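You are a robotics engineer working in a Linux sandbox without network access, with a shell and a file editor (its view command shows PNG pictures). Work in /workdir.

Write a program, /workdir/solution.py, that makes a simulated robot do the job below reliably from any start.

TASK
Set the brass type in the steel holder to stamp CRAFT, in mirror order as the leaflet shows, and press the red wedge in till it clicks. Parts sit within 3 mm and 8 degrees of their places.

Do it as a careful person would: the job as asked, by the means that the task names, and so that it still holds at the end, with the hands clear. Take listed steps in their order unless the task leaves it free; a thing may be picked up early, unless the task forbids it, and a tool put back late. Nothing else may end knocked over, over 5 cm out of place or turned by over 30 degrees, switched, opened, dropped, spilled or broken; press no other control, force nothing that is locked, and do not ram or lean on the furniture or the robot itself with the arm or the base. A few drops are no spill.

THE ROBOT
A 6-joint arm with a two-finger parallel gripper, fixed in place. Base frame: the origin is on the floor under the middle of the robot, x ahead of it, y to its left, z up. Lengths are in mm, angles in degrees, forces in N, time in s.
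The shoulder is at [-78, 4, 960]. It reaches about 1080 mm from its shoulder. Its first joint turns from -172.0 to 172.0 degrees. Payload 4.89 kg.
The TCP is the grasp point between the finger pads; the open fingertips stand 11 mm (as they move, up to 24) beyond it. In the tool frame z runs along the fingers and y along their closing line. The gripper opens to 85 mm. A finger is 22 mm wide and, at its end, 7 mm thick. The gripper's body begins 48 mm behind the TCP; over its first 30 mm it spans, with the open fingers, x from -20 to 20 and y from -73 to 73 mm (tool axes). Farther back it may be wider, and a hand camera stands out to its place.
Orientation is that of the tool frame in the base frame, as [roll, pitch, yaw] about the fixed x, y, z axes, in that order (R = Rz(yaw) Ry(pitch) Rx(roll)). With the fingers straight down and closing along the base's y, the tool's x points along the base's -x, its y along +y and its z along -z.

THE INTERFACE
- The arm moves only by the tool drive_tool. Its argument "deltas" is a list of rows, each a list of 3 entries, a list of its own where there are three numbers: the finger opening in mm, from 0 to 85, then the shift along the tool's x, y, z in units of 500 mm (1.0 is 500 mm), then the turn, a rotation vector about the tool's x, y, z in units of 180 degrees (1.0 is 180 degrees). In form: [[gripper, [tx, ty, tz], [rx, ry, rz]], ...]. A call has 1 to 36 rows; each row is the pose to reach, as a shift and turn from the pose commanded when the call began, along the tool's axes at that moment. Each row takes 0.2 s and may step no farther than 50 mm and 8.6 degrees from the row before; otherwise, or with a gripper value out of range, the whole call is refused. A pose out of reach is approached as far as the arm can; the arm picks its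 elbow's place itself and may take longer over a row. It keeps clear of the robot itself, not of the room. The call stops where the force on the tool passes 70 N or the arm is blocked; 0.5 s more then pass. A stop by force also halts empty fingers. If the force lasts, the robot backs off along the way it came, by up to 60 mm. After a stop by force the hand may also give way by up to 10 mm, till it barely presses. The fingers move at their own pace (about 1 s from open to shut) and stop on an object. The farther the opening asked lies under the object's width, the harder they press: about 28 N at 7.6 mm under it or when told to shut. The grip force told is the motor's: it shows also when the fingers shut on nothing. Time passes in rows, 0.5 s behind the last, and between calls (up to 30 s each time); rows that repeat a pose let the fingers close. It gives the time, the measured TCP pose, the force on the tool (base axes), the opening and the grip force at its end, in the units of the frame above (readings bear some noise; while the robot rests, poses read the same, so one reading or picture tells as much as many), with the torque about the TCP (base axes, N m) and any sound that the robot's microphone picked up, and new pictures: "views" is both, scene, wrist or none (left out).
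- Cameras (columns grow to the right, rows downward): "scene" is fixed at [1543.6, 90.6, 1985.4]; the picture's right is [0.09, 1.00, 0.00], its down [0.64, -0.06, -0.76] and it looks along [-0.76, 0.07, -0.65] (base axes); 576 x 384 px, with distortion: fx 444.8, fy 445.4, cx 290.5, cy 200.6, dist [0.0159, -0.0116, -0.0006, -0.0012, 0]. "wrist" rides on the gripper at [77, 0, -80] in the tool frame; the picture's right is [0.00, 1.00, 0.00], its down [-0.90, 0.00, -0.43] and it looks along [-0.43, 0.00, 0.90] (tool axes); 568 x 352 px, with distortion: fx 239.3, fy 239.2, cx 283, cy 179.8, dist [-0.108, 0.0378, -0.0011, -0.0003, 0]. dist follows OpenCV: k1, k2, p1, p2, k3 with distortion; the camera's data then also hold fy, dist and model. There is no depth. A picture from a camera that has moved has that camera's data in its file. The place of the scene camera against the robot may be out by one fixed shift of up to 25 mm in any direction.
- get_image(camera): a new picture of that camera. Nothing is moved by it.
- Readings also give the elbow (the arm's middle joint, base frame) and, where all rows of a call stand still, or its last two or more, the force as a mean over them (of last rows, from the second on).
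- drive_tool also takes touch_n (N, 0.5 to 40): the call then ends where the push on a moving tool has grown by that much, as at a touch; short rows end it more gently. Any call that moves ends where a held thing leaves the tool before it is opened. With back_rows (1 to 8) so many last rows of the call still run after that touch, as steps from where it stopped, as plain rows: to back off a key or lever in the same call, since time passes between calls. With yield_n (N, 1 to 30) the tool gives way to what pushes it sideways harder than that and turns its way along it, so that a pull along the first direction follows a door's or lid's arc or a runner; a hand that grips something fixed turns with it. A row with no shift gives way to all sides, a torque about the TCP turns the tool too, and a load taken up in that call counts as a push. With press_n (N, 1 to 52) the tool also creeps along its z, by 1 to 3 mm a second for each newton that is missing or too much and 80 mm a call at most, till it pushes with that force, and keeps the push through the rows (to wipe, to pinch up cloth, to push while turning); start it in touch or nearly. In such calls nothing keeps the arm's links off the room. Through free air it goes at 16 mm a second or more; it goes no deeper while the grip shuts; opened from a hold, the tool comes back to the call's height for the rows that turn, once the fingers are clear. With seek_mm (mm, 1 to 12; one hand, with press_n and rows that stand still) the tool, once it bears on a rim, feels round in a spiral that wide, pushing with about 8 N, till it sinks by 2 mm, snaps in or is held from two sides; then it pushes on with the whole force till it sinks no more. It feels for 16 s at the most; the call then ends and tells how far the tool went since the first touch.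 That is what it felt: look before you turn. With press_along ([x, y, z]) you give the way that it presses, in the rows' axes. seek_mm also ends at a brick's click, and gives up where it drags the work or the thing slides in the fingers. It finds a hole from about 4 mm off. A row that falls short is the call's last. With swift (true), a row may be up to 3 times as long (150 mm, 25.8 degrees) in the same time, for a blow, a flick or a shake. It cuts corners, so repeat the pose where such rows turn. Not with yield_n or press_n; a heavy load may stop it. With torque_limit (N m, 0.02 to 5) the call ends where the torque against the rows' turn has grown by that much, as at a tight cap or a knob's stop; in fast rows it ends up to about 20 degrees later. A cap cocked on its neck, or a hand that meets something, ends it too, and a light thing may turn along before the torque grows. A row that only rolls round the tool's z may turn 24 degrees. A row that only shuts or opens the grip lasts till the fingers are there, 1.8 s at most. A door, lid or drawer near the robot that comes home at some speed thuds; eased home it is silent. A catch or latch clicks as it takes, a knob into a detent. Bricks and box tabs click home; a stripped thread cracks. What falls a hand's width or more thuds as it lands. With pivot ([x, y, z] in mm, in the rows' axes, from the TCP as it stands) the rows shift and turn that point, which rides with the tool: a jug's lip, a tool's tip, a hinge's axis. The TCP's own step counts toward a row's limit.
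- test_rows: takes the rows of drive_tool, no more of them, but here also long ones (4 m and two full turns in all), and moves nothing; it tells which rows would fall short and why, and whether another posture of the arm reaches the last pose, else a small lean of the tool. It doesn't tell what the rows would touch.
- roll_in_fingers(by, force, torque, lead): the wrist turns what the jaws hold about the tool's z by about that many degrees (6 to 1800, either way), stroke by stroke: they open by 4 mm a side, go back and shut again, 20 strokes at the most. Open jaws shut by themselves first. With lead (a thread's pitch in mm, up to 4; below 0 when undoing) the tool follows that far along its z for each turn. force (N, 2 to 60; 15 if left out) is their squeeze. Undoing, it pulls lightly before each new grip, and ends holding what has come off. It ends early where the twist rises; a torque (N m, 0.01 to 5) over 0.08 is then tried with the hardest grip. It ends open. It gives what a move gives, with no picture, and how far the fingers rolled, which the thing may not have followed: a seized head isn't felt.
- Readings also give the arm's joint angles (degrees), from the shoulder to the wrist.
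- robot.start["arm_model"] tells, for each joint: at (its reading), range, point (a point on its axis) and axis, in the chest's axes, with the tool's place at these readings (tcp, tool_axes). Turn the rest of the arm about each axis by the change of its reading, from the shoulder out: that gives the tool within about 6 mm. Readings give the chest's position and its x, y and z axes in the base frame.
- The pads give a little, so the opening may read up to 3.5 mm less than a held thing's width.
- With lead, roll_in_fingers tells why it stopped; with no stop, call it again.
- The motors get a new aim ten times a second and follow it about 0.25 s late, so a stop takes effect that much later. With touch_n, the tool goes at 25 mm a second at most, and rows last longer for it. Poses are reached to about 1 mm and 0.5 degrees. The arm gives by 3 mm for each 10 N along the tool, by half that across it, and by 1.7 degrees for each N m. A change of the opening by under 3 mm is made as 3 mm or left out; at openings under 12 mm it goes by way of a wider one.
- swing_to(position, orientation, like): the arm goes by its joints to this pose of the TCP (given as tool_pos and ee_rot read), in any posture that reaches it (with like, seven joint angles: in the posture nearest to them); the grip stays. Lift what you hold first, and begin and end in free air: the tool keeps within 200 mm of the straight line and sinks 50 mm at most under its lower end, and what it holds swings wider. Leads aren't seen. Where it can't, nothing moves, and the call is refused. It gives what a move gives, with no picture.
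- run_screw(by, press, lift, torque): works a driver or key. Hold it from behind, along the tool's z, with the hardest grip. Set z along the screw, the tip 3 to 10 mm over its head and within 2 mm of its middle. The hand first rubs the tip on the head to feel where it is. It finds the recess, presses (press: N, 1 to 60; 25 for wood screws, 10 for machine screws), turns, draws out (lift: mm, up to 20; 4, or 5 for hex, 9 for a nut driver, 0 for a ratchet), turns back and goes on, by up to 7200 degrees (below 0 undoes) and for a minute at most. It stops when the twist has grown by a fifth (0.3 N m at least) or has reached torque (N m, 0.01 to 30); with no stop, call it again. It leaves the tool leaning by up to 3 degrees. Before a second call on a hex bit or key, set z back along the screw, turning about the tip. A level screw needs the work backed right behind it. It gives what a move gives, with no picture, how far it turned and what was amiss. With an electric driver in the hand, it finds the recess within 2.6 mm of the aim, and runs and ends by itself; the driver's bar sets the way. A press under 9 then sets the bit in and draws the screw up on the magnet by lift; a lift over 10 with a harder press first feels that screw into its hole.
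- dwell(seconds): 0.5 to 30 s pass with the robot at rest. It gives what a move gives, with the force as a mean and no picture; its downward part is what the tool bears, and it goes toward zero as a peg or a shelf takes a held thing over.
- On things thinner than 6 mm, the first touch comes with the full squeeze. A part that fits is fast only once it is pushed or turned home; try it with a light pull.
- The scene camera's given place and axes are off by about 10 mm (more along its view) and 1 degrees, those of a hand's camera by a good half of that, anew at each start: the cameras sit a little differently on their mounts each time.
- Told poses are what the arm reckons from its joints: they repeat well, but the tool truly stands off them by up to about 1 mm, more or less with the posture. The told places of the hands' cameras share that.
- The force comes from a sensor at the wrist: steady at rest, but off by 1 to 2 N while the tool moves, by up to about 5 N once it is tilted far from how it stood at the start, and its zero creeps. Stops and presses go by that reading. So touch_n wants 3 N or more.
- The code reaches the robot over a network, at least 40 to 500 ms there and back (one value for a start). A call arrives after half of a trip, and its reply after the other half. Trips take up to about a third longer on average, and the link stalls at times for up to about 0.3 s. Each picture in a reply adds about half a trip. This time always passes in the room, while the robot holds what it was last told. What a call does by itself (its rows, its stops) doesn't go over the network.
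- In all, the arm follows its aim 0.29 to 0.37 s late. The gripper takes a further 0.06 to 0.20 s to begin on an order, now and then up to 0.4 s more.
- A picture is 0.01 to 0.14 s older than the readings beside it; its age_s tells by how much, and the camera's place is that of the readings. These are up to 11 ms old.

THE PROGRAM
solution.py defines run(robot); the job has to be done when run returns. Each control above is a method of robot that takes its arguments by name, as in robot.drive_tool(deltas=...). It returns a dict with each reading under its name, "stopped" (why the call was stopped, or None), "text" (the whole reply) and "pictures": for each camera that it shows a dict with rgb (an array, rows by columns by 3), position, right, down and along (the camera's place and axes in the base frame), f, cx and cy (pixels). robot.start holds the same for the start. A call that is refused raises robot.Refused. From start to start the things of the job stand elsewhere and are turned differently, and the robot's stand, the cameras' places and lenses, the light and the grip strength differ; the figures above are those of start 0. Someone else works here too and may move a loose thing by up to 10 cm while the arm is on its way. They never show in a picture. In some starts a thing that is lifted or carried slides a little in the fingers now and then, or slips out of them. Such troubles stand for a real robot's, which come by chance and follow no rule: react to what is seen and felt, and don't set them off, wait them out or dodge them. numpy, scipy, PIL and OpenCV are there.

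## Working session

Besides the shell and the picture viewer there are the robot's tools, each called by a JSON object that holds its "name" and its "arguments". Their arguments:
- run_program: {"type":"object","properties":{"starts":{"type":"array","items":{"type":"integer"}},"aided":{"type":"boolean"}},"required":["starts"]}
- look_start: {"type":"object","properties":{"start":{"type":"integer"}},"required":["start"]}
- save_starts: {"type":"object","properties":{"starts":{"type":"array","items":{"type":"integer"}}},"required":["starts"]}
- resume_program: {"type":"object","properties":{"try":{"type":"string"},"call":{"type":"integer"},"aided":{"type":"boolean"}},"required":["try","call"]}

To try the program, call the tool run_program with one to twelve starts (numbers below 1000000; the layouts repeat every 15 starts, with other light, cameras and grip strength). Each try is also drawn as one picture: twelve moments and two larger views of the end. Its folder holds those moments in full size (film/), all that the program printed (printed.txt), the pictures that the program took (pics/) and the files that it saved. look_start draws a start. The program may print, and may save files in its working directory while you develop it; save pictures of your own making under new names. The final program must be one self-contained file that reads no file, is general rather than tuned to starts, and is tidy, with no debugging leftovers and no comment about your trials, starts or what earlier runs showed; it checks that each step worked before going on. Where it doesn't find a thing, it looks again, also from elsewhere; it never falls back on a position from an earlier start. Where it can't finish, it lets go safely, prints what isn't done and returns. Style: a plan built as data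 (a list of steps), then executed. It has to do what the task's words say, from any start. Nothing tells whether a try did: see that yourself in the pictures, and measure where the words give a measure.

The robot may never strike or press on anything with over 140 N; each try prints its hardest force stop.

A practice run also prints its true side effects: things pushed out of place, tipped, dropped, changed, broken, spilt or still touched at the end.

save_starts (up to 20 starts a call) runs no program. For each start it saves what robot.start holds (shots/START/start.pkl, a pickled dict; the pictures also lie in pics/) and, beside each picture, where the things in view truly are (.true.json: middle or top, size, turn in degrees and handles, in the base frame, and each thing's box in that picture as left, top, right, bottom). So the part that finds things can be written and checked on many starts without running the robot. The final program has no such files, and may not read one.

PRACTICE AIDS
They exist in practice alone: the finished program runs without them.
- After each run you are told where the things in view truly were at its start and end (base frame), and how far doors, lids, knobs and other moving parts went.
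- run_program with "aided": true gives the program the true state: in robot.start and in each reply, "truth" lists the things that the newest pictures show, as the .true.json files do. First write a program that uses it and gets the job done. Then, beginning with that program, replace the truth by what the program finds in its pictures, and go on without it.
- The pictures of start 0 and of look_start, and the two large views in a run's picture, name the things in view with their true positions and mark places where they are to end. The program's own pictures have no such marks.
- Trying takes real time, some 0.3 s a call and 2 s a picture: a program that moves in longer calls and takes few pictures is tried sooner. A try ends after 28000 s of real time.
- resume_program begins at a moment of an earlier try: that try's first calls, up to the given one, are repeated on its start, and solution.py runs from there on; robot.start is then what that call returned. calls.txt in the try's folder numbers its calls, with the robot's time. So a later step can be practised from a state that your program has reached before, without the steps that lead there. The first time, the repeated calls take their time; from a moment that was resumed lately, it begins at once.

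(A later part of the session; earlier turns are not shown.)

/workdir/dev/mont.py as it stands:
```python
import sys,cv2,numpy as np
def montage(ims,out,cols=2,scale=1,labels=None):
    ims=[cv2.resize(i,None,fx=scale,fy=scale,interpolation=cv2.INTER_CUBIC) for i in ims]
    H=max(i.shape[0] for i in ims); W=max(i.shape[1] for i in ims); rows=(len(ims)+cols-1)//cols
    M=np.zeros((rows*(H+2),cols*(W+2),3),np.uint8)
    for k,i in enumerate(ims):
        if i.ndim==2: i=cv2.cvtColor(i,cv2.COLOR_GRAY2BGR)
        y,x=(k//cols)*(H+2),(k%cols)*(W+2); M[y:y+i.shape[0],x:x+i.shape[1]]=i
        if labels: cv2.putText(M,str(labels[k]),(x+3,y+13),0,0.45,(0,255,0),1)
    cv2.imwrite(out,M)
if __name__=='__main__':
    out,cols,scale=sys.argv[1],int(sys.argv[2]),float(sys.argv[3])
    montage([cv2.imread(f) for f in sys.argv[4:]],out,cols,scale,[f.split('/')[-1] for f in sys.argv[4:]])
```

```bash
cd /workdir && cat dev/30_parts.py dev/40_relief.py dev/appendix.py
```

```text
# ---------------------------------------------------------------- loose parts in any position
# A part's frame lies in its middle. Upright, z points up and the part goes into the slot along x.

WEDGE = "wedge"
RESTS = [turn(), turn(x=180), turn(x=90), turn(y=90), turn(x=-90), turn(y=-90)]


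@dataclass(eq=False)
class Part:
    name: str
    pose: np.ndarray = None
    sure: bool = False

    @property
    def size(self):
        return np.array([16.0, 21.0, 30.0] if self.name == WEDGE else [TYPE_WIDTH[self.name], TYPE_BODY, TYPE_HEIGHT])

    @property
    def box(self):
        return corners(-self.size / 2, self.size / 2)

    def shape(self):
        """Its corners. The wedge narrows at its lower end."""
        x, y, z = self.size / 2
        if self.name == WEDGE:
            return np.r_[corners((-x, -y, 5 - z), (x, y, z)), corners((2.5 - x, -y, -z), (x - 2.5, y, -z))[::2]]
        return corners((-x, -y, -z), (x, y, z - GLYPH_HEIGHT))

    def foot(self, pose):
        return place(pose, self.shape)[:, 2].min()

    def resting(self, pose, height):
        return shift(z=height - self.foot(pose)) @ pose

    def shows_glyph(self, pose):
        return self.name != WEDGE and tilt(pose) < 50

    def quarters(self, pose):
        """The four turns of the part's frame that have z along its uppermost axis."""
        rest = max(RESTS, key=lambda rest: (pose @ rest)[2, 2])
        return [rest @ turn(z=yaw) for yaw in range(0, 360, 90)]

    def steadied(self, pose, height):
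        """A measured pose, made level and set on the bench where it nearly is."""
        quarter = self.quarters(pose)[0]
        if tilt(pose @ quarter) < 8:
            pose = shift(*pose[:3, 3]) @ turn(z=heading((pose @ quarter)[:3, 0])) @ inverse(quarter)
        return self.resting(pose, height) if self.foot(pose) < height + 3 else pose

    def colour(self, view):
        """Above 0 where a picture has this part's colour: red, or brass."""
        red, green, blue = cv2.split(cv2.GaussianBlur(view.rgb, (0, 0), 0.6))
        if self.name == WEDGE:
            return 0.55 * red - green - 1
        return np.minimum(0.44 * green - blue - 2, 3 * np.minimum(green - 0.48 * red, 0.79 * red - green))


def depth_inside(outline, pixels):
    """How far each pixel lies inside the convex hull of the outline."""
    hull = outline[cv2.convexHull(np.float32(outline), returnPoints=False).ravel()]
    edges = np.roll(hull, -1, 0) - hull
    normals = edges[:, ::-1] * [-1, 1] / (np.linalg.norm(edges, axis=1, keepdims=True) + 1e-9)
    return (normals @ pixels.T - (hull * normals).sum(1)[:, None]).min(0)


def outline_misfit(view, part, middle, blocks=(), rim=0.0):
    """A function of the part's pose: where the picture lacks or exceeds its outline above the height rim."""
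    colour, camera = part.colour(view), view.pose
    high, low = (morph(colour, np.ones((5, 5))) for morph in (cv2.dilate, cv2.erode))
    cover = np.where((high > 2) & (low < 0), (colour - low) / (high - low + 1e-6), colour > 2)
    scale = view.focal[0] / ((middle - view.eye) @ camera[:3, 2])
    pixels = view.project(middle) + scale * Grid((0, 0), 27, 1.0).points(0)[..., :2].reshape(-1, 2)
    pixels = pixels[sample(view.shown(blocks), pixels) > 0.5]
    if not len(pixels):
        return lambda at: np.zeros(0)
    seen = sample(cv2.GaussianBlur(np.float32(cover), (0, 0), 0.5 * scale), pixels)
    soft = 1.6 * scale + 1

    def misfit(at):
        outline = view.project(np.maximum(place(at, part.shape), (-np.inf, -np.inf, rim)), camera)
        depth = depth_inside(outline, pixels)
        if part.name != WEDGE and (camera[:3, 3] - at[:3, 3]) @ at[:3, 2] > TYPE_HEIGHT / 2:
            depth = np.minimum(depth, -depth_inside(outline[1::2], pixels))
        return (np.clip(0.5 + depth / soft, 0, 1) - seen) / 22

    return misfit


def fit_outline(misfits, pose, slack, yaw=0.0):
    """The pose that fits the part's outlines best, and the mean misfit there."""
    pose = fit_pose(lambda at: 80 * np.concatenate([misfit(at) for misfit in misfits]), pose, slack, yaw)
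    return pose, np.mean([norm(misfit(pose)) ** 2 for misfit in misfits])


def guess_pose(views, part, middle, blocks=(), rim=0.0):
    """Tries the part on each of its sides round about this point. Returns poses and misfits, best first."""
    misfits = [outline_misfit(view, part, middle, blocks, rim) for view in views]
    fits = []
    for rest in RESTS[:4]:
        poses = [shift(*middle) @ turn(z=yaw) @ rest for yaw in range(0, 360 if tilt(rest) % 180 else 180, 15)]
        costs = np.array([sum(norm(misfit(pose)) ** 2 for misfit in misfits) for pose in poses])
        for k in np.flatnonzero((costs <= np.roll(costs, 1)) & (costs <= np.roll(costs, -1))):
            fits.append(fit_outline(misfits, poses[k], FREE))
    best = min(fits, key=lambda fit: fit[1])[0]
    fits += [fit_outline(misfits, best @ turn(*half), FREE) for half in ((180, 0, 0), (0, 0, 90))]
    return sorted(fits, key=lambda fit: fit[1])


def blobs(view, part, height, blocks=()):
    """The middles of the patches that have the part's colour and about its size, put at this height."""
    mask = np.uint8(part.colour(view) > 3) & np.uint8(view.shown(blocks))
    _, _, stats, pixels = cv2.connectedComponentsWithStats(cv2.morphologyEx(mask, cv2.MORPH_OPEN, np.ones((2, 2))))
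    if len(pixels) < 2:
        return []
    points = view.ground(pixels[1:], height)
    areas = stats[1:, cv2.CC_STAT_AREA] * ((points - view.eye) @ view.pose[:3, 2] / view.focal[0]) ** 2
    return list(points[(areas > 120) & (areas < 2200)])


def crossing(views, points):
    """Where the rays from the cameras through these points come closest, and by how much they miss it."""
    rays = [(point - view.eye) / norm(point - view.eye) for view, point in zip(views, points)]
    across = np.array([np.eye(3) - np.outer(ray, ray) for ray in rays])
    middle = np.linalg.solve(across.sum(0) + 1e-4 * np.eye(3), np.einsum("kij,kj->i", across, points) + 1e-4 * points[0])
    return middle, max(norm(a @ (middle - point)) for a, point in zip(across, points))


def triangulate(glyphs):
    """A letter's pose from sightings (view, pose, match) at a guessed height, and by how much their rays miss it."""
    face, miss = crossing([view for view, _, _ in glyphs], [(pose @ FACE)[:3, 3] for _, pose, _ in glyphs])
    best = max(glyphs, key=lambda sighting: sighting[2])[1]
    return shift(*(face - (best @ FACE)[:3, 3])) @ best, miss


def fit_mount(sightings, height):
    """The camera's error of place, and the height of the glyphs, from (view, letter, pixel) sightings."""
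    pairs = np.array([(i, j) for i, j in itertools.combinations(range(len(sightings)), 2)
                      if sightings[i][1] == sightings[j][1]])
    mount = sightings[0][0].mount

    def gaps(values):
        mount[:] = values[:6]
        points = np.array([view.ground(pixel, values[6])[0, :2] for view, _, pixel in sightings])
        return points[pairs[:, 0]] - points[pairs[:, 1]]

    values = np.r_[mount, height]
    for scale in (15, 8, 4, 2, 1):
        weights = 1 / (1 + (gaps(values) ** 2).sum(1, keepdims=True) / scale ** 2)
        values = least_squares(lambda v: np.r_[(weights * gaps(v)).ravel(), v[:6] / (10, 10, 10, 1, 1, 1)], values).x
    return values[6], np.percentile(np.linalg.norm(gaps(values), axis=1), 40)


# ---------------------------------------------------------------- the bench

USUAL_HEIGHT = 750.0    # only to aim the first pictures; the bench's own height is measured
LEVELS = np.array([7, 10, 13, 16, 20, 25, 30, 36, 45, 55, 70, 90, 120, 160, 210, 270, 400])


def relief(left, right):
    """Points on the edges that two pictures, taken side by side at one height, both show."""
    baseline, focal = right.eye - left.eye, left.focal[0]
    u, v = np.meshgrid(np.arange(-480.0, 260), np.arange(-340.0, 340))
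    rays = place(turn(z=heading(baseline)), np.stack([u / focal, v / focal, -np.ones_like(u)], -1))
    images, masks = [], []
    for view in (left, right):
        pixels = view.project(view.eye + rays)
        images.append(np.uint8(15 * sample(view.shine, pixels)))
        masks.append(cv2.erode(sample(view.shown(), pixels), np.ones((13, 13))) > 0.5)
    matcher = cv2.StereoSGBM_create(16, 192, 7, 400, 3000, disp12MaxDiff=1, uniquenessRatio=15,
                                    speckleWindowSize=150, speckleRange=1)
    disparity = matcher.compute(*images) / 16
    edge = cv2.blur(np.abs(cv2.Sobel(np.float32(images[0]), -1, 1, 0)) / 8, (3, 3)) > 3.5
    rows, columns = np.nonzero(edge & masks[0] & (disparity > 16))
    disparity = disparity[rows, columns]
    columns_right = np.int32(np.round(columns - disparity))
    windows = [np.lib.stride_tricks.sliding_window_view(np.pad(image, 5), (11, 11)) for image in images]
    a, b = (np.float32(w[rows, c]).reshape(-1, 121) for w, c in zip(windows, (columns, columns_right)))
    a, b = a - a.mean(1, keepdims=True), b - b.mean(1, keepdims=True)
    alike = (a * b).sum(1) > 0.8 * np.sqrt((a * a).sum(1) * (b * b).sum(1))
    points = left.eye + rays[rows, columns] * (focal * norm(baseline) / disparity)[:, None]
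    return points[alike & masks[1][rows, columns_right]]


def likely_areas(view, arm):
    """Where the scene camera sees clusters of brass and red specks on a plain top within reach, best first."""
    ground = cv2.medianBlur(np.uint8(view.rgb), 15).astype(np.float32)
    shade = (view.rgb + 5) / (ground + 5)
    plain = cv2.blur(np.float32(np.abs(shade - 1).max(-1) < 0.15), (21, 21)) > 0.62
    speck = (shade[..., 2] < 0.55) & (shade[..., 0] > 1.45 * shade[..., 2]) & plain & (ground[..., 1] > 70)
    _, _, stats, pixels = cv2.connectedComponentsWithStats(np.uint8(speck))
    small = (stats[:, cv2.CC_STAT_AREA] >= 5) & (stats[:, 2:4].max(1) < 16)
    points = view.ground(np.r_[pixels[small], [view.centre]], USUAL_HEIGHT)[:-1]
    points, areas = [point for point in points if 400 < arm.outward(point)[1] < 1080], []
    while points:
        cluster = max(([p for p in points if norm(p - point) < 280] for point in points), key=len)
        if len(cluster) > 1:
            areas.append((np.min(cluster, 0) + np.max(cluster, 0)) / 2)
        points = [p for p in points if norm(p - np.mean(cluster, 0)) > 330]
    return areas


class Bench:
    """What stands on the bench: the holder and the loose parts as blocks, all else as a relief."""

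    def __init__(self, middle, height, points, foot):
        self.middle, self.height, self.foot = middle, height, foot
        self.grid = Grid(middle, 600, 2.0)
        self.parts = {name: Part(name) for name in [*STROKES, WEDGE]}
        self.holder = None
        self.seated = []
        self.firm = []
        self.points = points[(points[:, 2] > height - 20) & (points[:, 2] < height + 320)]
        self.chart()

    def chart(self):
        """Works out how far each cell is from what rises above each level. Tall things may rise on, out of sight."""
        points = self.points - self.height * UP
        tall = points[points[:, 2] > 70][::5]
        away = (tall - self.foot) * [1, 1, 0]
        rising = away / np.linalg.norm(away, axis=1, keepdims=True) + 1.6 * UP
        points = np.concatenate([points] + [tall + step * rising for step in range(10, 200, 5)])
        column, row = np.round(self.grid.index(points)).T
        cells = (self.grid.count,) * 2, [(-0.5, self.grid.count - 0.5)] * 2
        total, count = (np.histogram2d(row, column, *cells, weights=w)[0] for w in (points[:, 2], None))
        tops = np.where(count > 1, total / np.maximum(count, 1), 0)
        aside = [cv2.distanceTransform(np.uint8(tops <= level), cv2.DIST_L2, 5) for level in LEVELS[:-1]]
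        self.aside = np.minimum(np.stack(aside, -1), 100) * self.grid.cell

    def adopt(self, pose, size):
        """Takes a newly found block out of the relief, and notes that there is bench under it."""
        self.points = self.points[block_distance(pose, size, self.points) > 8]
        self.firm.append(pose[:2, 3])

    def move_holder(self, pose):
        for part in self.seated:
            part.pose = pose @ inverse(self.holder) @ part.pose
        self.holder = pose

    def blocks(self, without=None):
        parts = [part for part in self.parts.values() if part.pose is not None and part is not without]
        holder = [] if self.holder is None else [(self.holder @ shift(z=-HOLDER[2] / 2), HOLDER)]
        return [(part.pose, part.size) for part in parts] + holder

    def screens(self, without=None):
        """The corners of the loose parts, a little enlarged, to blank them in a picture."""
        return [place(part.pose, corners(-part.size / 2 - 1.5, part.size / 2 + 1.5))
                for part in self.parts.values() if part.pose is not None and part is not without]

    def on_holder(self, point):
        return self.holder is not None and (np.abs(place(inverse(self.holder), point)[:2]) < HOLDER[:2] / 2).all()

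    def rim(self, point):
        """The height below which a part at this point is hidden."""
        return self.holder[2, 3] if self.on_holder(point) else 0.0

    def lateral(self, points):
        column, row = np.clip(np.round(self.grid.index(points)), 0, self.grid.count - 1).astype(int).T
        return self.aside[row, column]

    def is_print(self, point):
        """Whether what seems to lie at this point is a picture on something tall, such as the leaflet."""
        return self.lateral(point)[np.searchsorted(LEVELS, 45)] < 12

    def room(self, points, without=None):
        """How far each point is from the nearest thing on the bench."""
        lateral = self.lateral(points)
        above = np.maximum(points[:, 2:] - self.height - LEVELS[1:], 0)
        room = np.sqrt(((lateral + np.minimum(lateral, 2)) ** 2 + above ** 2).min(1))
        return np.min([room] + [block_distance(*block, points) for block in self.blocks(without)], 0)

    def spots(self, part):
        """Clear places between the things, where there is sure to be bench."""
        hull = cv2.convexHull(np.float32(self.firm))
        points = Grid(self.middle, 450, 15.0).points(self.height + 5).reshape(-1, 3)
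        points = points[[cv2.pointPolygonTest(hull, point[:2].tolist(), True) > 8 for point in points]]
        cost = (-np.minimum(self.room(points, part), 70) + 0.08 * np.linalg.norm(points - part.pose[:3, 3], axis=1)
                + 0.1 * np.abs(np.linalg.norm((points - self.foot)[:, :2], axis=1) - 730))
        chosen = []
        for point in points[np.argsort(cost)]:
            if len(chosen) < 8 and self.room(point[None], part)[0] > 26 and all(norm(point - c) > 40 for c in chosen):
                chosen.append(point)
        return chosen


def block_distance(pose, size, points):
    return np.linalg.norm(np.maximum(np.abs((points - pose[:3, 3]) @ pose[:3, :3]) - size / 2, 0), axis=1)


# ---- development logging (not part of the final program)
import pickle as _pk, time as _time, traceback as _tb
_F=open('dev.log','w'); _T={}; _V=[]; _J=[]
np.set_printoptions(suppress=True,precision=1,linewidth=170)
def _log(*a):
    print('%6.1f'%(_J[0].arm.reply['t'] if _J else 0),*a,file=_F,flush=True)
def _tn(n): return 'locking wedge' if n==WEDGE else 'type holder' if n=='holder' else 'letter %s type'%n.lower()
def _fmt(x):
    if isinstance(x,np.ndarray) and x.shape==(4,4): return '[%s yaw %.1f tilt %.1f]'%(x[:3,3],heading(x[:3,0]),tilt(x))
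    if isinstance(x,Part): return x.name
    if isinstance(x,Grasp): return 'G(%s w%.0f c%.1f dn%d)'%(_fmt(x.pose),x.width,x.cost,x.lean)
    if isinstance(x,View): return 'v%s'%getattr(x,'n','?')
    if isinstance(x,(float,np.floating)): return '%.2f'%x
    if isinstance(x,(list,tuple)): return '('+', '.join(map(_fmt,x[:4]))+('..' if len(x)>4 else '')+')'
    return str(x)[:60]
_D=[0]
def _trace(owner,name,args=True,result=True,after=None):
    f=getattr(owner,name) if owner else globals()[name]
    def g(*a,**k):
        b=a[1:] if owner else a
        head='  '*_D[0]+name+(' '+' '.join(map(_fmt,b)) if args else ''); _D[0]+=1
        if owner is Job: _log(head,'...')
        try: r=f(*a,**k)
        except BaseException as e:
            _log(head,'RAISED',repr(e)[:150]); raise
        finally: _D[0]-=1
        if owner is not Job or after: _log(head,'->',_fmt(r) if result else '',after(a,r) if after else '')
        return r
    setattr(owner,name,g) if owner else globals().__setitem__(name,g)
    return g
def _truth(n):
    t=_T.get(_tn(n)); return 'TRUE %s yaw %s tilt %s'%(t['centre'],t['yaw'],t['tilt']) if t else ''
_init=Job.__init__
def _i(self,robot):
    _init(self,robot); _J[:]=[self]; gi=robot.get_image
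    class _R:
        def __getattr__(s,n): return getattr(robot,n)
        def get_image(s,**k):
            o=gi(**k)
            for t in o.get('truth') or []: _T[t['name']]=t
            return o
    self.eye.robot=_R()
Job.__init__=_i
_snap=Eye.snap
def _s(self):
    v=_snap(self); v.n=len(_V); b=self.bench
    _V.append(dict(rgb=np.uint8(v.rgb),told=v.told,focal=v.focal,centre=v.centre,dist=v.dist,tool=v.tool,gap=v.gap,truth=dict(_T),t=self.arm.reply['t']))
    return v
Eye.snap=_s
_trace(Eye,'look')
_trace(Eye,'chart',False,True,lambda a,r:'h %.1f'%a[0].bench.height)
_trace(Eye,'calibrate',False,True,lambda a,r:str(a[0].mount))
_trace(None,'fit_mount',False)
_trace(None,'fit_holder',False,True,lambda a,r:_truth('holder'))
_trace(None,'guess_pose',False)
_trace(Eye,'examine',True,True,lambda a,r:_fmt(a[1].pose)+_truth(a[1].name))
_trace(Eye,'leads'); _trace(Eye,'locate'); _trace(Eye,'locate_holder',False)
_trace(Eye,'read_glyph',False)
_last={}
def _keep(name):
    f=globals()[name]
    def g(*a,**k):
        r=f(*a,**k); _last['q']=r[1]; return r
    globals()[name]=g
_keep('fit_letter'); _keep('fit_outline')
_refit=Eye.refit
def _r(self,part,view,pose,*a):
    r=_refit(self,part,view,pose,*a); e=None if r is None else inverse(pose)@r
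    _log('  '*_D[0]+'refit',part.name,_fmt(view),'hand' if a else '','q %.3f'%_last['q'],None if r is None else (e[:3,3],rotvec(e)),_fmt(r),_truth(part.name)); return r
Eye.refit=_r
_trace(Hand,'pick',True,True,lambda a,r:'gap %.1f'%a[0].arm.gap); _trace(Hand,'transfer',False); _trace(Hand,'set_aside',False); _trace(Hand,'fetch',False)
_trace(Pilot,'feel',True,True,lambda a,r:'%s F %s'%(a[0].arm.pose[:3,3],a[0].arm.reply['ft_force'])+(' slot %s'%_J[0].slot_place(a[0].held,a[0].load) if a[0].held else ''))
_call=Arm._call
def _c(self,rows,options):
    r=_call(self,rows,options)
    if r and not ('force' in r and 'touch_n' in options): _log('STOP',r,_fmt(rows[-1]),'bend %.1f'%self.posture(rows[-1])[1])
    if self.reply.get('heard'): _log('HEARD',self.reply['heard'])
    return r
Arm._call=_c
for _n in ('lower','recover'): _trace(Job,_n)
PLAN=[replace(s,action=_trace(Job,s.action.__name__) if s.arguments in ((),('C',)) else getattr(Job,s.action.__name__)) for s in PLAN]
_run=run
def run(robot):
    t0=_time.process_time()
    try: _run(robot)
    except Exception: _tb.print_exc(file=_F); print(_tb.format_exc()[-600:])
    finally:
        _log('cpu %.0f'%(_time.process_time()-t0))
        _pk.dump((_V,_J[0].eye.mount,_J[0].bench and _J[0].bench.height),open('views.pkl','wb'))
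```

```bash
cd /workdir && ls runs | tail -20; cut -c1-190 runs/015_start11/dev.log | grep -v " look \|guess_pose" | head -90
```

```text
006_start6
006_start7
006_start8
006_start9
007_start13
008_start13
009_start13
010_start3
011_start3
012_start3
013_start0
014_start0
014_start13
014_start7
015_start1
015_start11
015_start12
015_start2
015_start5
015_start7
   0.0 survey  ...
  20.1   chart -> (C, R, A, F..) h 762.0
  56.5     fit_mount -> (761.73, 0.18) 
  56.5     fit_mount -> (762.07, 0.20) 
  56.5   calibrate -> ((v8, v9, v10, v11..), 739.07) [-4.3  0.6 15.3  0.3  0.2  0.1]
  56.5   chart -> (C, R, A, F..) h 739.1
  82.6     fit_holder -> ([[420.4 824.9 763.1] yaw 169.1 tilt 0.0], 0.91) TRUE [419.0, 825.0, 752.0] yaw -11.0 tilt 0
  82.6   locate_holder -> None 
  82.6   leads wedge (v0, v1, v2, v3..) [362.3 768.9 739.1] -> ([460.2 713.2 749.1], [ 231.1 1131.   749.1]) 
  82.6 find_catch  ...
 117.7       examine wedge [460.2 713.2 749.1] -> True [[461.1 714.4 747.1] yaw 40.7 tilt 90.0]TRUE [460.0, 715.0, 748.0] yaw -139.0 tilt 90
 117.7     locate wedge -> None 
 117.7     transfer -> (25.20, G([[-19.  -5.  -0.] yaw 90.0 tilt 90.0] w30 c0.0 dn0)) 
 126.8       refit wedge v24  q 0.008 (array([ 0. ,  0.3, -0.2]), array([-0.1, -0. ,  0. ])) [[460.7 714.5 747.1] yaw 40.8 tilt 90.0] TRUE [460.0, 715.0, 748.0] yaw -139.0 tilt 90
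 130.2       refit wedge v25  q 0.007 (array([ 0. , -0.3,  0.1]), array([ 0.5,  0. , -0. ])) [[461.  714.4 747.1] yaw 40.2 tilt 90.0] TRUE [460.0, 715.0, 748.0] yaw -139.0 tilt 90
 133.3     pick wedge G([[-19.  -5.  -0.] yaw 90.0 tilt 90.0] w30 c0.0 dn0) -> True gap 30.0
 144.0       feel [ -0.  -0. -18.] -> True [438.9 713.8 765.8] F [-0.1, 0.4, 0.5] slot [-37.7 109.9 -13.7]
 148.0     set_aside -> None 
 178.6       examine wedge [436.6 709.9 747.4] -> True [[437.5 709.1 747.1] yaw 150.2 tilt 90.0]TRUE [436.0, 710.0, 748.0] yaw -30.0 tilt 90
 178.6     locate wedge -> None 
 178.6     transfer -> (15.20, G([[-20.5   0.   11.8] yaw -0.0 tilt 120.0] w21 c3.2 dn60)) 
 184.1       refit wedge v34  q 0.008 (array([ 0. ,  0.1, -0.3]), array([ 0.4, -0. , -0. ])) [[437.7 708.9 747.1] yaw 149.8 tilt 90.0] TRUE [436.0, 710.0, 748.0] yaw -30.0 tilt 90
 187.3       refit wedge v35  q 0.004 (array([ 0. , -0. ,  0.1]), array([ 0.1,  0. , -0. ])) [[437.6 708.9 747.1] yaw 149.8 tilt 90.0] TRUE [436.0, 710.0, 748.0] yaw -30.0 tilt 90
 190.1     pick wedge G([[-20.5   0.   11.8] yaw -0.0 tilt 120.0] w21 c3.2 dn60) -> True gap 21.6
 202.5       feel [ -0.  -0. -18.] -> True [455.2 699.7 765.8] F [4.7, 0.0, -0.7] slot [-38.2 110.3 -14.6]
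 206.3     set_aside -> None 
 240.3       examine wedge [437.1 709.3 753.5] -> True [[439.1 709.6 754.1] yaw 150.4 tilt 0.0]TRUE [437.0, 710.0, 755.0] yaw -30.0 tilt 0
 240.3     locate wedge -> None 
 245.0       refit wedge v44  q 0.012 (array([0.3, 0.1, 0. ]), array([ 0. ,  0. , -0.3])) [[438.7 709.7 754.1] yaw 150.1 tilt 0.0] TRUE [437.0, 710.0, 755.0] yaw -30.0 tilt 0
 248.4       refit wedge v45  q 0.008 (array([0.2, 0. , 0. ]), array([ 0. ,  0. , -0.6])) [[438.5 709.8 754.1] yaw 149.5 tilt 0.0] TRUE [437.0, 710.0, 755.0] yaw -30.0 tilt 0
 251.2     pick wedge G([[-2.4  0.  25.8] yaw -0.0 tilt 173.0] w21 c2.1 dn-7) -> True gap 21.2
 251.2   fetch -> None 
 251.2   lower 36.50 ...
 253.1     fit_holder -> ([[419.3 824.4 763.1] yaw 169.1 tilt 0.0], 0.63) TRUE [419.0, 825.0, 752.0] yaw -11.0 tilt 0
 253.1     refit wedge v46 hand q 0.081 (array([-2.9, -1. , -3.5]), array([-0. ,  1.3, -0. ])) [[386.8 832.6 806.4] yaw 169.2 tilt 1.2] TRUE [383.0, 833.0, 811.0] yaw -11.0 tilt 0
 253.1     refit wedge v46 hand q 0.082 (array([-3.4, -1. , -4. ]), array([-0., -0.,  0.])) [[387.3 832.6 805.9] yaw 169.2 tilt 0.1] TRUE [383.0, 833.0, 811.0] yaw -11.0 tilt 0
 257.2     feel [ -0.1  -0.3 -13.8] 4.00 2.50 -> False [382.3 830.3 811.6] F [-0.4, 0.1, 0.4] slot [36.5  0.6 13.4]
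 262.1     feel [ -0.  -0. -11.] 4.00 1.20 -> False [382.4 831.1 800.3] F [0.0, 0.0, 0.3] slot [36.6 -0.2  2.1]
 267.2     feel [-0. -0. -9.] 3.00 0.60 -> True [382.6 831.  794. ] F [0.6, 0.1, 1.2] slot [36.3 -0.2 -4.2]
 272.1   feel [-12.8   2.5   0. ] 3.00 0.60 -> True [379.5 831.6 796.7] F [1.0, -0.3, 0.2] slot [39.3 -0.2 -1.5]
 276.9   feel [-0. -0. -5.] 3.00 0.50 -> True [379.7 831.7 795.2] F [0.2, 0.2, 1.2] slot [39.2 -0.4 -3. ]
 279.2   lower -36.50 ...
 281.8     fit_holder -> ([[415.5 825.6 763.1] yaw 169.3 tilt 0.0], 0.61) TRUE [419.0, 825.0, 752.0] yaw -10.0 tilt 0
 281.8     refit wedge v47 hand q 0.061 (array([ 0.5, -0.1,  0.1]), array([0. , 1.1, 0. ])) [[454.8 817.8 809.9] yaw 169.1 tilt 1.2] TRUE [451.0, 818.0, 815.0] yaw -11.0 tilt 1
 281.8     refit wedge v47 hand q 0.061 (array([ 0.3, -0.1,  0. ]), array([-0., -0., -0.])) [[454.9 817.8 809.8] yaw 169.1 tilt 0.2] TRUE [451.0, 818.0, 815.0] yaw -11.0 tilt 1
 285.9     feel [ -0.7   0.1 -13.1] 4.00 2.50 -> False [450.2 817.8 811.5] F [-0.3, -0.1, 0.4] slot [-36.3   0.4  13.3]
 289.6     feel [ -0.  -0. -11.] 4.00 1.20 -> False [450.4 818.7 799.9] F [-0.4, 0.3, 0.9] slot [-36.3  -0.5   1.7]
 294.4     feel [-0. -0. -9.] 3.00 0.60 -> True [450.5 818.1 794. ] F [0.1, 0.3, 1.4] slot [-36.5   0.   -4.2]
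 301.1   feel [12.8 -2.4 -0. ] 3.00 0.60 -> False [462.8 815.8 796.8] F [-0.5, -0.2, 0.4] slot [-49.1  -0.   -1.4]
 301.1 find_catch  RAISED Trouble("the wedge did not meet the slot's end")
 301.1 recover  ...
 313.1     feel [ -0.  -0. -18.] -> True [437.1 708.9 780. ] F [-0.5, -0.2, 0.7] slot [-43.8 110.2 -18.2]
 317.0   set_aside -> None 
 317.0 find_catch  ...
 350.6       examine wedge [438.  709.2 749.9] -> True [[435.3 710.4 754.1] yaw 150.9 tilt 0.0]TRUE [434.0, 711.0, 755.0] yaw -30.0 tilt 0
 350.6     locate wedge -> None 
 355.6       refit wedge v56  q 0.012 (array([0.5, 0.2, 0. ]), array([ 0. ,  0. , -0.6])) [[434.8 710.5 754.1] yaw 150.3 tilt 0.0] TRUE [434.0, 711.0, 755.0] yaw -30.0 tilt 0
 358.9       refit wedge v57  q 0.005 (array([-0.1, -0.2,  0. ]), array([ 0. ,  0. , -0.2])) [[435.  710.6 754.1] yaw 150.1 tilt 0.0] TRUE [434.0, 711.0, 755.0] yaw -30.0 tilt 0
 361.8     pick wedge G([[-2.4  0.  25.8] yaw -0.0 tilt 173.0] w21 c2.0 dn-7) -> True gap 21.2
 361.8   fetch -> None 
 361.8   lower 36.50 ...
 363.7     fit_holder -> ([[419.9 824.3 763.1] yaw 169.2 tilt 0.0], 0.67) TRUE [419.0, 825.0, 752.0] yaw -10.0 tilt 0
 363.7     refit wedge v58 hand q 0.063 (array([-0.6, -0.7, -2. ]), array([0. , 5.6, 0. ])) [[380.6 833.1 807.8] yaw 169.3 tilt 5.4] TRUE [379.0, 833.0, 811.0] yaw -10.0 tilt 0
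 363.7     refit wedge v58 hand q 0.065 (array([-3.6, -1.1, -5. ]), array([ 0.,  0., -0.])) [[383.6 832.8 804.8] yaw 169.3 tilt 0.2] TRUE [379.0, 833.0, 811.0] yaw -10.0 tilt 0
 367.8     feel [ -0.3  -0.4 -13.5] 4.00 2.50 -> False [383.4 830.8 812.3] F [-0.1, 0.1, 0.8] slot [36.6 -0.1 13.8]
 371.5     feel [ -0.  -0. -11.] 4.00 1.20 -> False [383.2 830.8 800. ] F [-0.1, 0.0, 0.9] slot [36.8 -0.   1.5]
 376.5     feel [-0. -0. -9.] 3.00 0.60 -> True [383.5 830.8 793.8] F [0.2, 0.7, 1.1] slot [36.5 -0.1 -4.7]
 381.3   feel [-12.8   2.4   0. ] 3.00 0.60 -> True [380.4 831.3 795.5] F [0.3, 0.0, 0.4] slot [39.6  0.  -3. ]
 385.4   feel [-0. -0. -5.] 3.00 0.50 -> True [380.4 831.3 795. ] F [-0.1, 0.5, 1.5] slot [39.6  0.  -3.5]
 387.7   lower -36.50 ...
 390.3     fit_holder -> ([[415.4 825.5 763.1] yaw 169.4 tilt 0.0], 0.59) TRUE [419.0, 825.0, 752.0] yaw -10.0 tilt 0
 390.3     refit wedge v59 hand q 0.047 (array([ 0.6, -0.2,  1. ]), array([0. , 0.9, 0. ])) [[455.3 817.9 811.3] yaw 169.3 tilt 0.8] TRUE [451.0, 818.0, 816.0] yaw -10.0 tilt 1
 390.3     refit wedge v59 hand q 0.048 (array([-0.3, -0.2,  0. ]), array([-0.,  0., -0.])) [[456.2 817.7 810.3] yaw 169.3 tilt 0.2] TRUE [451.0, 818.0, 816.0] yaw -10.0 tilt 1
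 394.4     feel [  0.   -0.2 -13. ] 4.00 2.50 -> False [451.  818.6 811.6] F [-0.4, -0.1, 0.2] slot [-37.2  -0.5  13.1]
 398.1     feel [ -0.  -0. -11.] 4.00 1.20 -> False [450.4 817.7 800.6] F [-0.6, -0.1, 0.9] slot [-36.7   0.5   2.1]
 403.4     feel [-0. -0. -9.] 3.00 0.60 -> True [450.3 818.  793.9] F [0.0, 0.2, 1.2] slot [-36.6   0.2  -4.6]
 410.6   feel [12.8 -2.4 -0. ] 3.00 0.60 -> False [462.  815.7 795.8] F [-0.8, 2.1, 0.4] slot [-48.5   0.2  -2.7]
 410.6 find_catch  RAISED Trouble("the wedge did not meet the slot's end")
 410.6 recover  ...
 422.4     feel [ -0.  -0. -18.] -> True [436.3 709.1 779.9] F [-0.2, 0.2, 1.2] slot [-43.  110.2 -18.6]
 426.2   set_aside -> None 
 426.2 find_catch  ...
 459.2       examine wedge [437.4 709.2 749.5] -> True [[434.  710.9 754.1] yaw 150.7 tilt 0.0]TRUE [432.0, 711.0, 755.0] yaw -30.0 tilt 0
 459.2     locate wedge -> None 
 463.8       refit wedge v68  q 0.009 (array([0.4, 0. , 0. ]), array([ 0. ,  0. , -0.5])) [[433.6 711.1 754.1] yaw 150.2 tilt 0.0] TRUE [432.0, 711.0, 755.0] yaw -30.0 tilt 0
 467.2       refit wedge v69  q 0.007 (array([0.4, 0.1, 0. ]), array([ 0. ,  0. , -0.7])) [[433.2 711.1 754.1] yaw 149.5 tilt 0.0] TRUE [432.0, 711.0, 755.0] yaw -30.0 tilt 0
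 470.0     pick wedge G([[-2.4  0.  25.8] yaw -0.0 tilt 173.0] w21 c2.0 dn-7) -> True gap 21.2
 470.0   fetch -> None 
 470.0   lower 36.50 ...
 471.9     fit_holder -> ([[413.9 825.  763.1] yaw 169.2 tilt 0.0], 0.52) TRUE [419.0, 824.0, 752.0] yaw -10.0 tilt 0
```

```bash
cd /workdir && cat dev/load.py && cat dev/30_holder.py && sed -n 1,200p dev/20_letters.py
```

```text
import pickle,sys,time,glob
sys.path.insert(0,'/workdir/dev')
from mont import montage
for f in sorted(glob.glob('/workdir/dev/[1-5][0-9]_*.py')): exec(compile(open(f).read(),f,'exec'))
mounts=pickle.load(open('/workdir/data/learn.pkl','rb'))[1]
np.set_printoptions(suppress=True,precision=2,linewidth=170)
def data(s):
    start,L=pickle.load(open(f'/workdir/data/{s}.pkl','rb')); T={t['name']:t for t in start['truth']}; out=[]
    for name,o,rep in L:
        for t in o['truth']: T[t['name']]=t
        out.append((name,View(o['pictures']['wrist'],mounts[s].copy(),tool_pose(rep),rep['finger_gap']),dict(T)))
    return start,out
def bgr(v): return np.uint8(v.rgb[...,::-1]).copy()
def crop(v,p,half=40,size=160):
    u=v.project(p); h=half*v.focal[0]/norm(p-v.eye)
    M=np.array([[2*h/size,0,u[0]-h],[0,2*h/size,u[1]-h]]); return cv2.warpAffine(bgr(v),M,(size,size),flags=cv2.INTER_CUBIC|cv2.WARP_INVERSE_MAP)
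def runviews(folder):
    V,mount,height=pickle.load(open(f'/workdir/runs/{folder}/views.pkl','rb')); out=[]
    for d in V:
        v=View.__new__(View); v.__dict__.update(d); v.rgb=np.float32(d['rgb']); v.mount=mount.copy(); out.append(v)
    return out,height
def tn(n): return 'locking wedge' if n==WEDGE else 'type holder' if n=='holder' else 'letter %s type'%n.lower()


# ---------------------------------------------------------------- the holder
# Its frame lies in the middle of its top, with x along the slot towards the word's first letter.

HOLDER = np.array([131.0, 60.0, 24.0])
SLOT_LENGTH, SLOT_DEPTH, SEAM = 103.0, 10.0, 11.9


@functools.lru_cache(maxsize=None)
def holder_edges():
    """Points on the lines of the holder's top, their normals, and whether each is a seam or an outline."""
    x, y = HOLDER[:2] / 2
    lines = [(0, y, x - 3, False), (1, x, y - 3, False), (0, SEAM, x - 3, True), (1, SLOT_LENGTH / 2 + 0.6, 9, True)]
    edges = [(np.roll([along, side * offset], axis), np.roll([0, side], axis), seam)
             for axis, offset, half, seam in lines for side in (1, -1) for along in np.linspace(-half, half, int(half / 2))]
    points, normals, seams = map(np.array, zip(*edges))
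    return np.c_[points, np.zeros(len(edges))], np.c_[normals, np.zeros(len(edges))], seams


def find_holders(views, height, grid):
    """Likely poses of the holder with its top at this height, best first."""
    tensor, count = np.zeros((grid.count, grid.count, 3), np.float32), 0
    for view in views:
        image, covered = grid.plan(view, cv2.GaussianBlur(np.sqrt(view.rgb + 4), (0, 0), 0.7), height)
        covered = cv2.erode(np.uint8(covered), np.ones((5, 5)))
        gx, gy = cv2.Sobel(image, -1, 1, 0) / 8, cv2.Sobel(image, -1, 0, 1) / 8
        moments = np.stack([(gx * gx).mean(-1), (gx * gy).mean(-1), (gy * gy).mean(-1)], -1)
        moments = cv2.GaussianBlur(moments, (0, 0), 0.8)
        tensor += moments / (moments[..., :1] + moments[..., 2:] + 0.03) * covered[..., None]
        count = count + covered
    tensor /= np.maximum(count, 1.5)[..., None]
    points, normals, seams = holder_edges()
    kinds = 2 * seams + (normals[:, 0] != 0)
    patch, yaws, scores = Grid((0, 0), 40 * grid.cell, grid.cell), np.arange(0, 180, 4), []
    for yaw in yaws:
        c, s = bearing(2 * yaw)[:2]
        lengthwise = -c * (tensor[..., 0] - tensor[..., 2]) - 2 * s * tensor[..., 1]
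        score = 1
        for kind, sign, weight in ((0, 1, 0.35), (1, -1, 0.2), (2, 1, 0.35), (3, -1, 0.1)):
            for side in (1, -1):
                chosen = points[(kinds == kind) & (normals.sum(1) == side)]
                kernel = np.zeros((patch.count, patch.count), np.float32)
                kernel[tuple(np.int32(np.round(patch.index(place(turn(z=yaw), chosen)))).T[::-1])] = 1 / len(chosen)
                score = score * np.maximum(cv2.filter2D(np.float32(sign * lengthwise), -1, kernel), 0.03) ** (weight / 2)
        scores.append(score)
    best, found = np.max(scores, 0), []
    for _ in range(4):
        row, column = np.unravel_index(best.argmax(), best.shape)
        yaw = yaws[np.argmax([score[row, column] for score in scores])]
        found.append((shift(*grid.point(row, column, height)) @ turn(z=yaw), best[row, column]))
        cv2.circle(best, (int(column), int(row)), int(30 / grid.cell), 0, -1)
    return found


def edge_sightings(view, pose, reach, blocks):
    """The lines of the holder's top that should show, and where the picture has them: index, point and weight."""
    points, normals, seams = holder_edges()
    offsets, along = np.arange(-reach - 2, reach + 2.01, 0.25), np.cross(normals, UP)
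    strips = (points[:, None, None] + normals[:, None, None] * offsets[:, None]
              + along[:, None, None] * np.arange(-2.0, 2.1)[:, None, None])
    pixels = view.project(place(pose, strips))
    profiles = sample(np.sqrt(view.rgb + 4), pixels).mean(1)
    step = np.linalg.norm(profiles[:, 11:-5] - profiles[:, 5:-11], axis=-1) / 1.7
    grey = profiles.mean(-1)
    groove = np.minimum(grey[:, 2:-14], grey[:, 14:-2]) - grey[:, 8:-8]
    strength = ndimage.gaussian_filter1d(np.where(seams[:, None], groove, step), 1.0, axis=1)
    peaks = strength >= 0.8 * strength.max(1, keepdims=True)
    offset = (peaks * offsets[8:-8]).sum(1) / np.maximum(peaks.sum(1), 1)
    weight = np.clip(strength.max(1) / 0.5 - 0.3, 0, 1)
    index = np.flatnonzero(sample(view.shown(blocks), pixels).min((1, 2)) > 0.5)
    return index, place(pose, points + normals * offset[:, None])[index], weight[index]


def fit_holder(views, pose, blocks=()):
    """The holder's pose that fits its lines best, and the share of the lines that the pictures bear out."""
    points, normals, _ = holder_edges()
    for reach in (6, 4, 2, 1.25):
        index, seen, weight = map(np.concatenate, zip(*(edge_sightings(view, pose, reach, blocks) for view in views)))

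        def errors(at):
            return ((place(inverse(at), seen) - points[index]) * normals[index]).sum(1)

        pose = fit_pose(lambda at: 4 * weight * reach * np.tanh(2 * errors(at) / reach), pose, (5, 5, 0, 0, 0, 5))
    return pose, (weight * (np.abs(errors(pose)) < 0.8)).sum() / max(len(index), 0.4 * len(points))


def sample(image, pixels):
    pixels = np.asarray(pixels, np.float32)
    flat = pixels.reshape(-1, pixels.shape[-2], 2)
    values = cv2.remap(image, flat[..., 0], flat[..., 1], cv2.INTER_LINEAR, borderMode=cv2.BORDER_REPLICATE)
    return values.reshape(pixels.shape[:-1] + image.shape[2:])


class Grid:
    """A level square of cells round a middle; rows follow y and columns follow x."""

    def __init__(self, middle, half, cell):
        self.low, self.cell = np.asarray(middle[:2], float) - half, cell
        self.count = int(2 * half / cell) + 1

    def points(self, height):
        x, y = np.meshgrid(*(low + self.cell * np.arange(self.count) for low in self.low))
        return np.stack([x, y, np.full_like(x, height)], -1)

    def index(self, points):
        return (np.asarray(points)[..., :2] - self.low) / self.cell

    def point(self, row, column, height):
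        return np.r_[self.low + self.cell * np.array([column, row]), height]

    def plan(self, view, image, height):
        """The image as seen from straight above, and the cells that it covers."""
        points = self.points(height)
        pixels = view.project(points)
        covered = (sample(view.shown(), pixels) > 0.5) & ((points - view.eye) @ view.pose[:3, 2] > 20)
        return sample(image, pixels), covered


LEVEL, FREE = (9, 9, 0, 0, 0, 30), (20, 20, 20, 12, 12, 12)


def fit_pose(misfit, pose, slack, yaw=0.0, steps=12):
    """Moves a pose to where the misfit is least. slack is how far it may shift and turn, in level axes at yaw."""
    slack = np.asarray(slack, float)
    free = np.flatnonzero(slack)
    axes = shift(*pose[:3, 3]) @ turn(z=yaw)
    local = inverse(axes) @ pose

    def moved(values):
        six = np.zeros(6)
        six[free] = values
        return axes @ nudge(six) @ local

    def residuals(values):
        return np.r_[misfit(moved(values)), values / slack[free]]

    values, damping = np.zeros(len(free)), 1e-3
    now = residuals(values)
    for _ in range(steps):
        slopes = np.array([residuals(values + 0.1 * unit) - residuals(values - 0.1 * unit)
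                           for unit in np.eye(len(free))]).T / 0.2
        curvature = slopes.T @ slopes
        for _ in range(6):
            step = -np.linalg.solve(curvature + damping * np.diag(np.diag(curvature)), slopes.T @ now)
            then = residuals(values + step)
            if then @ then < now @ now:
                values, now, damping = values + step, then, damping / 3
                break
            damping = damping * 8 + 0.01
        else:
            break
        if np.abs(step).max() < 0.02:
            break
    return moved(values)


# ---------------------------------------------------------------- the type

WORD = "CRAFT"
TYPE_BODY, TYPE_HEIGHT, GLYPH_HEIGHT, STROKE = 22.0, 23.0, 1.0, 3.2
TYPE_WIDTH = {"C": 17.6, "R": 19.0, "A": 20.4, "F": 13.1, "T": 16.2, "E": 14.0, "G": 22.0, "J": 12.0}
# The middle lines of the mirrored glyphs. The spare sorts are known too, so as not to be mistaken.
STROKES = {
    "C": [[(-6.4, 4.5), (-3.0, 7.0), (-0.1, 7.45), (2.65, 6.6), (4.75, 4.5), (5.9, 1.6),
           (5.9, -1.6), (4.75, -4.5), (2.65, -6.6), (-0.1, -7.45), (-3.0, -7.0), (-6.4, -4.5)]],
    "R": [[(6.6, -9.0), (6.6, 7.4), (-1.9, 7.4), (-4.6, 6.4), (-6.1, 4.4), (-6.1, 2.2), (-4.9, 0.5),
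           (-2.6, -0.7), (6.6, -0.7)], [(0.1, -0.5), (-8.0, -8.7)]],
    "A": [[(-8.2, -8.8), (0.0, 7.4), (8.2, -8.8)], [(-5.1, -3.35), (5.1, -3.35)]],
    "F": [[(3.7, -9.0), (3.7, 7.4), (-5.3, 7.4)], [(3.7, 0.2), (-3.9, 0.2)]],
    "T": [[(-6.8, 7.4), (6.8, 7.4)], [(0.0, 7.4), (0.0, -9.0)]],
    "E": [[(-6.0, 7.4), (4.4, 7.4), (4.4, -7.4), (-6.0, -7.4)], [(4.4, 0.2), (-4.2, 0.2)]],
    "G": [[(-7.0, 5.1), (-2.3, 7.3), (1.6, 7.3), (5.4, 5.8), (8.1, 2.3), (8.1, -2.1), (5.6, -5.6), (1.9, -7.3),
           (-2.1, -7.4), (-5.6, -5.9), (-8.0, -3.3), (-8.0, -0.4), (-0.2, -0.4)]],
    "J": [[(-3.2, 9.0), (-3.2, -4.7), (-1.9, -7.0), (0.2, -7.5), (2.2, -6.2), (3.2, -2.5)]],
}
FACE = shift(z=TYPE_HEIGHT / 2)
GLYPH_GRID = Grid((0, 0), 16, 0.1)


@functools.lru_cache(maxsize=None)
def glyph(letter, blur):
    """The glyph on GLYPH_GRID, blurred by so many mm."""
    image = np.zeros((GLYPH_GRID.count, GLYPH_GRID.count), np.float32)
    for stroke in map(np.array, STROKES[letter]):
        for a, b in zip(stroke[:-1], stroke[1:]):
            side = np.array([a[1] - b[1], b[0] - a[0]]) * STROKE / 2 / norm(b - a)
            bar = GLYPH_GRID.index([a + side, b + side, b - side, a - side])
            cv2.fillConvexPoly(image, np.round(bar).astype(np.int32), 1.0)
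        for column, row in np.round(GLYPH_GRID.index(stroke)[1:-1]).astype(int).tolist():
            cv2.circle(image, (column, row), int(STROKE / 2 / GLYPH_GRID.cell), 1.0, -1)
    return cv2.GaussianBlur(image, (0, 0), blur / GLYPH_GRID.cell)


def standard(values):
    values = values - values.mean()
    return values / (norm(values) + 1e-6)


def glyph_misfit(view, image, letter, pose):
    """A function of the sort's pose: how the picture differs from the glyph, as a vector of length 0 to 2."""
    eye = place(inverse(pose @ FACE), view.eye)
    pixel = norm(eye) / view.focal[0]
    slope = np.clip(eye[:2] / max(eye[2], 1.0), -1.5, 1.5)
    half = np.array([TYPE_WIDTH[letter], TYPE_BODY]) / 2 - np.minimum(0.5 + 1.3 * pixel * np.hypot(1, slope), 1.7)
    x, y = np.meshgrid(*(np.linspace(-h, h, int(3.5 * h)) + raised for h, raised in zip(half, GLYPH_HEIGHT * slope)))
    points = np.c_[x.ravel(), y.ravel(), np.zeros(x.size)]
    expected = standard(sample(glyph(letter, max(round(0.8 * pixel, 1), 0.3)), GLYPH_GRID.index(points)))
    camera = view.pose
    return lambda at: standard(sample(image, view.project(place(at @ FACE, points), camera))) - expected


def fit_letter(views, letter, pose, slack=LEVEL, yaw=0.0):
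    """The sort's pose that fits its glyph best, and the correlation there."""
    misfits = [glyph_misfit(view, view.shine, letter, pose) for view in views]
    pose = fit_pose(lambda at: 60 * np.concatenate([misfit(at) for misfit in misfits]), pose, slack, yaw)
    misfits += [glyph_misfit(view, view.yellow, letter, pose) for view in views]
    return pose, 1 - np.mean([norm(misfit(pose)) ** 2 for misfit in misfits]) / 2


@functools.lru_cache(maxsize=None)
def glyph_bank(blur):
    """Every glyph at every ten degrees on a patch of 1 mm cells: names, patterns and faces."""
    patch = Grid((0, 0), 14, 1.0).points(0).reshape(-1, 3)
    names, patterns, faces = [], [], []
    for letter, yaw in itertools.product(STROKES, range(0, 360, 10)):
        local = place(turn(z=-yaw), patch)
        face = (np.abs(local[:, :2]) < np.array([TYPE_WIDTH[letter], TYPE_BODY]) / 2 - 0.6).all(1)
        pattern = np.zeros(len(patch))
        pattern[face] = standard(sample(glyph(letter, blur), GLYPH_GRID.index(local[face])))
        names.append((letter, yaw))
        patterns.append(pattern)
        faces.append(face)
    return names, np.float32(patterns).T, np.float32(faces).T


def find_letters(view, height, middle=None, half=None, least=0.86):
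    """The glyphs that face up at about this height, as (letter, pose, correlation), best first."""
    drop = view.eye[2] - height
    if middle is None:
        middle, half = view.eye + 0.2 * drop * view.pose[:3, 2], 1.1 * drop
    grid = Grid(middle, half, 1.0)
    image, covered = grid.plan(view, view.shine, height)
    gold = grid.plan(view, (view.rgb[..., 1] - view.rgb[..., 2]) / (view.rgb[..., 1] + 12), height)[0]
    brightest, darkest = (morph(image, np.ones((13, 13))) for morph in (cv2.dilate, cv2.erode))
    stroke = (image - cv2.morphologyEx(image, cv2.MORPH_OPEN, np.ones((7, 7))) > 0.18 * image) & (gold > 0.15)
    likely = (darkest < 0.72 * brightest) & (cv2.blur(np.float32(stroke), (17, 17)) > 0.12)
    likely &= cv2.erode(np.uint8(covered), np.ones((19, 19))) > 0
    rows, columns = np.nonzero(likely[14:-14, 14:-14])
    if not len(rows):
        return []
    names, patterns, faces = glyph_bank(round(0.6 + 0.5 * drop / view.focal[0], 1))
    windows = np.lib.stride_tricks.sliding_window_view(image - image.mean(), (29, 29))
    scores = []
    for first in range(0, len(rows), 4000):
        patches = windows[rows[first:first + 4000], columns[first:first + 4000]].reshape(-1, 29 * 29)
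        spread = patches ** 2 @ faces - (patches @ faces) ** 2 / faces.sum(0)
        scores.append(patches @ patterns / np.sqrt(np.maximum(spread, 1.0)))
    scores = np.concatenate(scores)
    yaws = np.array([yaw for _, yaw in names])
    alike = np.array([[a == b for a, _ in names] for b, _ in names]) & (np.abs(wrap(yaws - yaws[:, None])) < 45)
    fits = []
    for _ in range(25):
        k = scores.max(1).argmax()
        top, rivals = scores[k].max(), np.flatnonzero(np.hypot(rows - rows[k], columns - columns[k]) < 9)
        if top < 0.6:
            break
        table = scores[rivals]
        for _ in range(5):
            i, j = np.unravel_index(table.argmax(), table.shape)
            if table[i, j] > max(0.55, top - 0.2):
                point = grid.point(rows[rivals[i]] + 14, columns[rivals[i]] + 14, height - TYPE_HEIGHT / 2)
                fits.append((names[j][0], *fit_letter([view], names[j][0], shift(*point) @ turn(z=yaws[j]))))
            table[:, alike[j]] = 0
        scores[rivals] = 0
    found = []
    for letter, pose, match in sorted(fits, key=lambda fit: -fit[2]):
        if match > least and all(norm((pose - other)[:3, 3]) > 12.5 for _, other, _ in found):
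            found.append((letter, pose, match))
    return found
```

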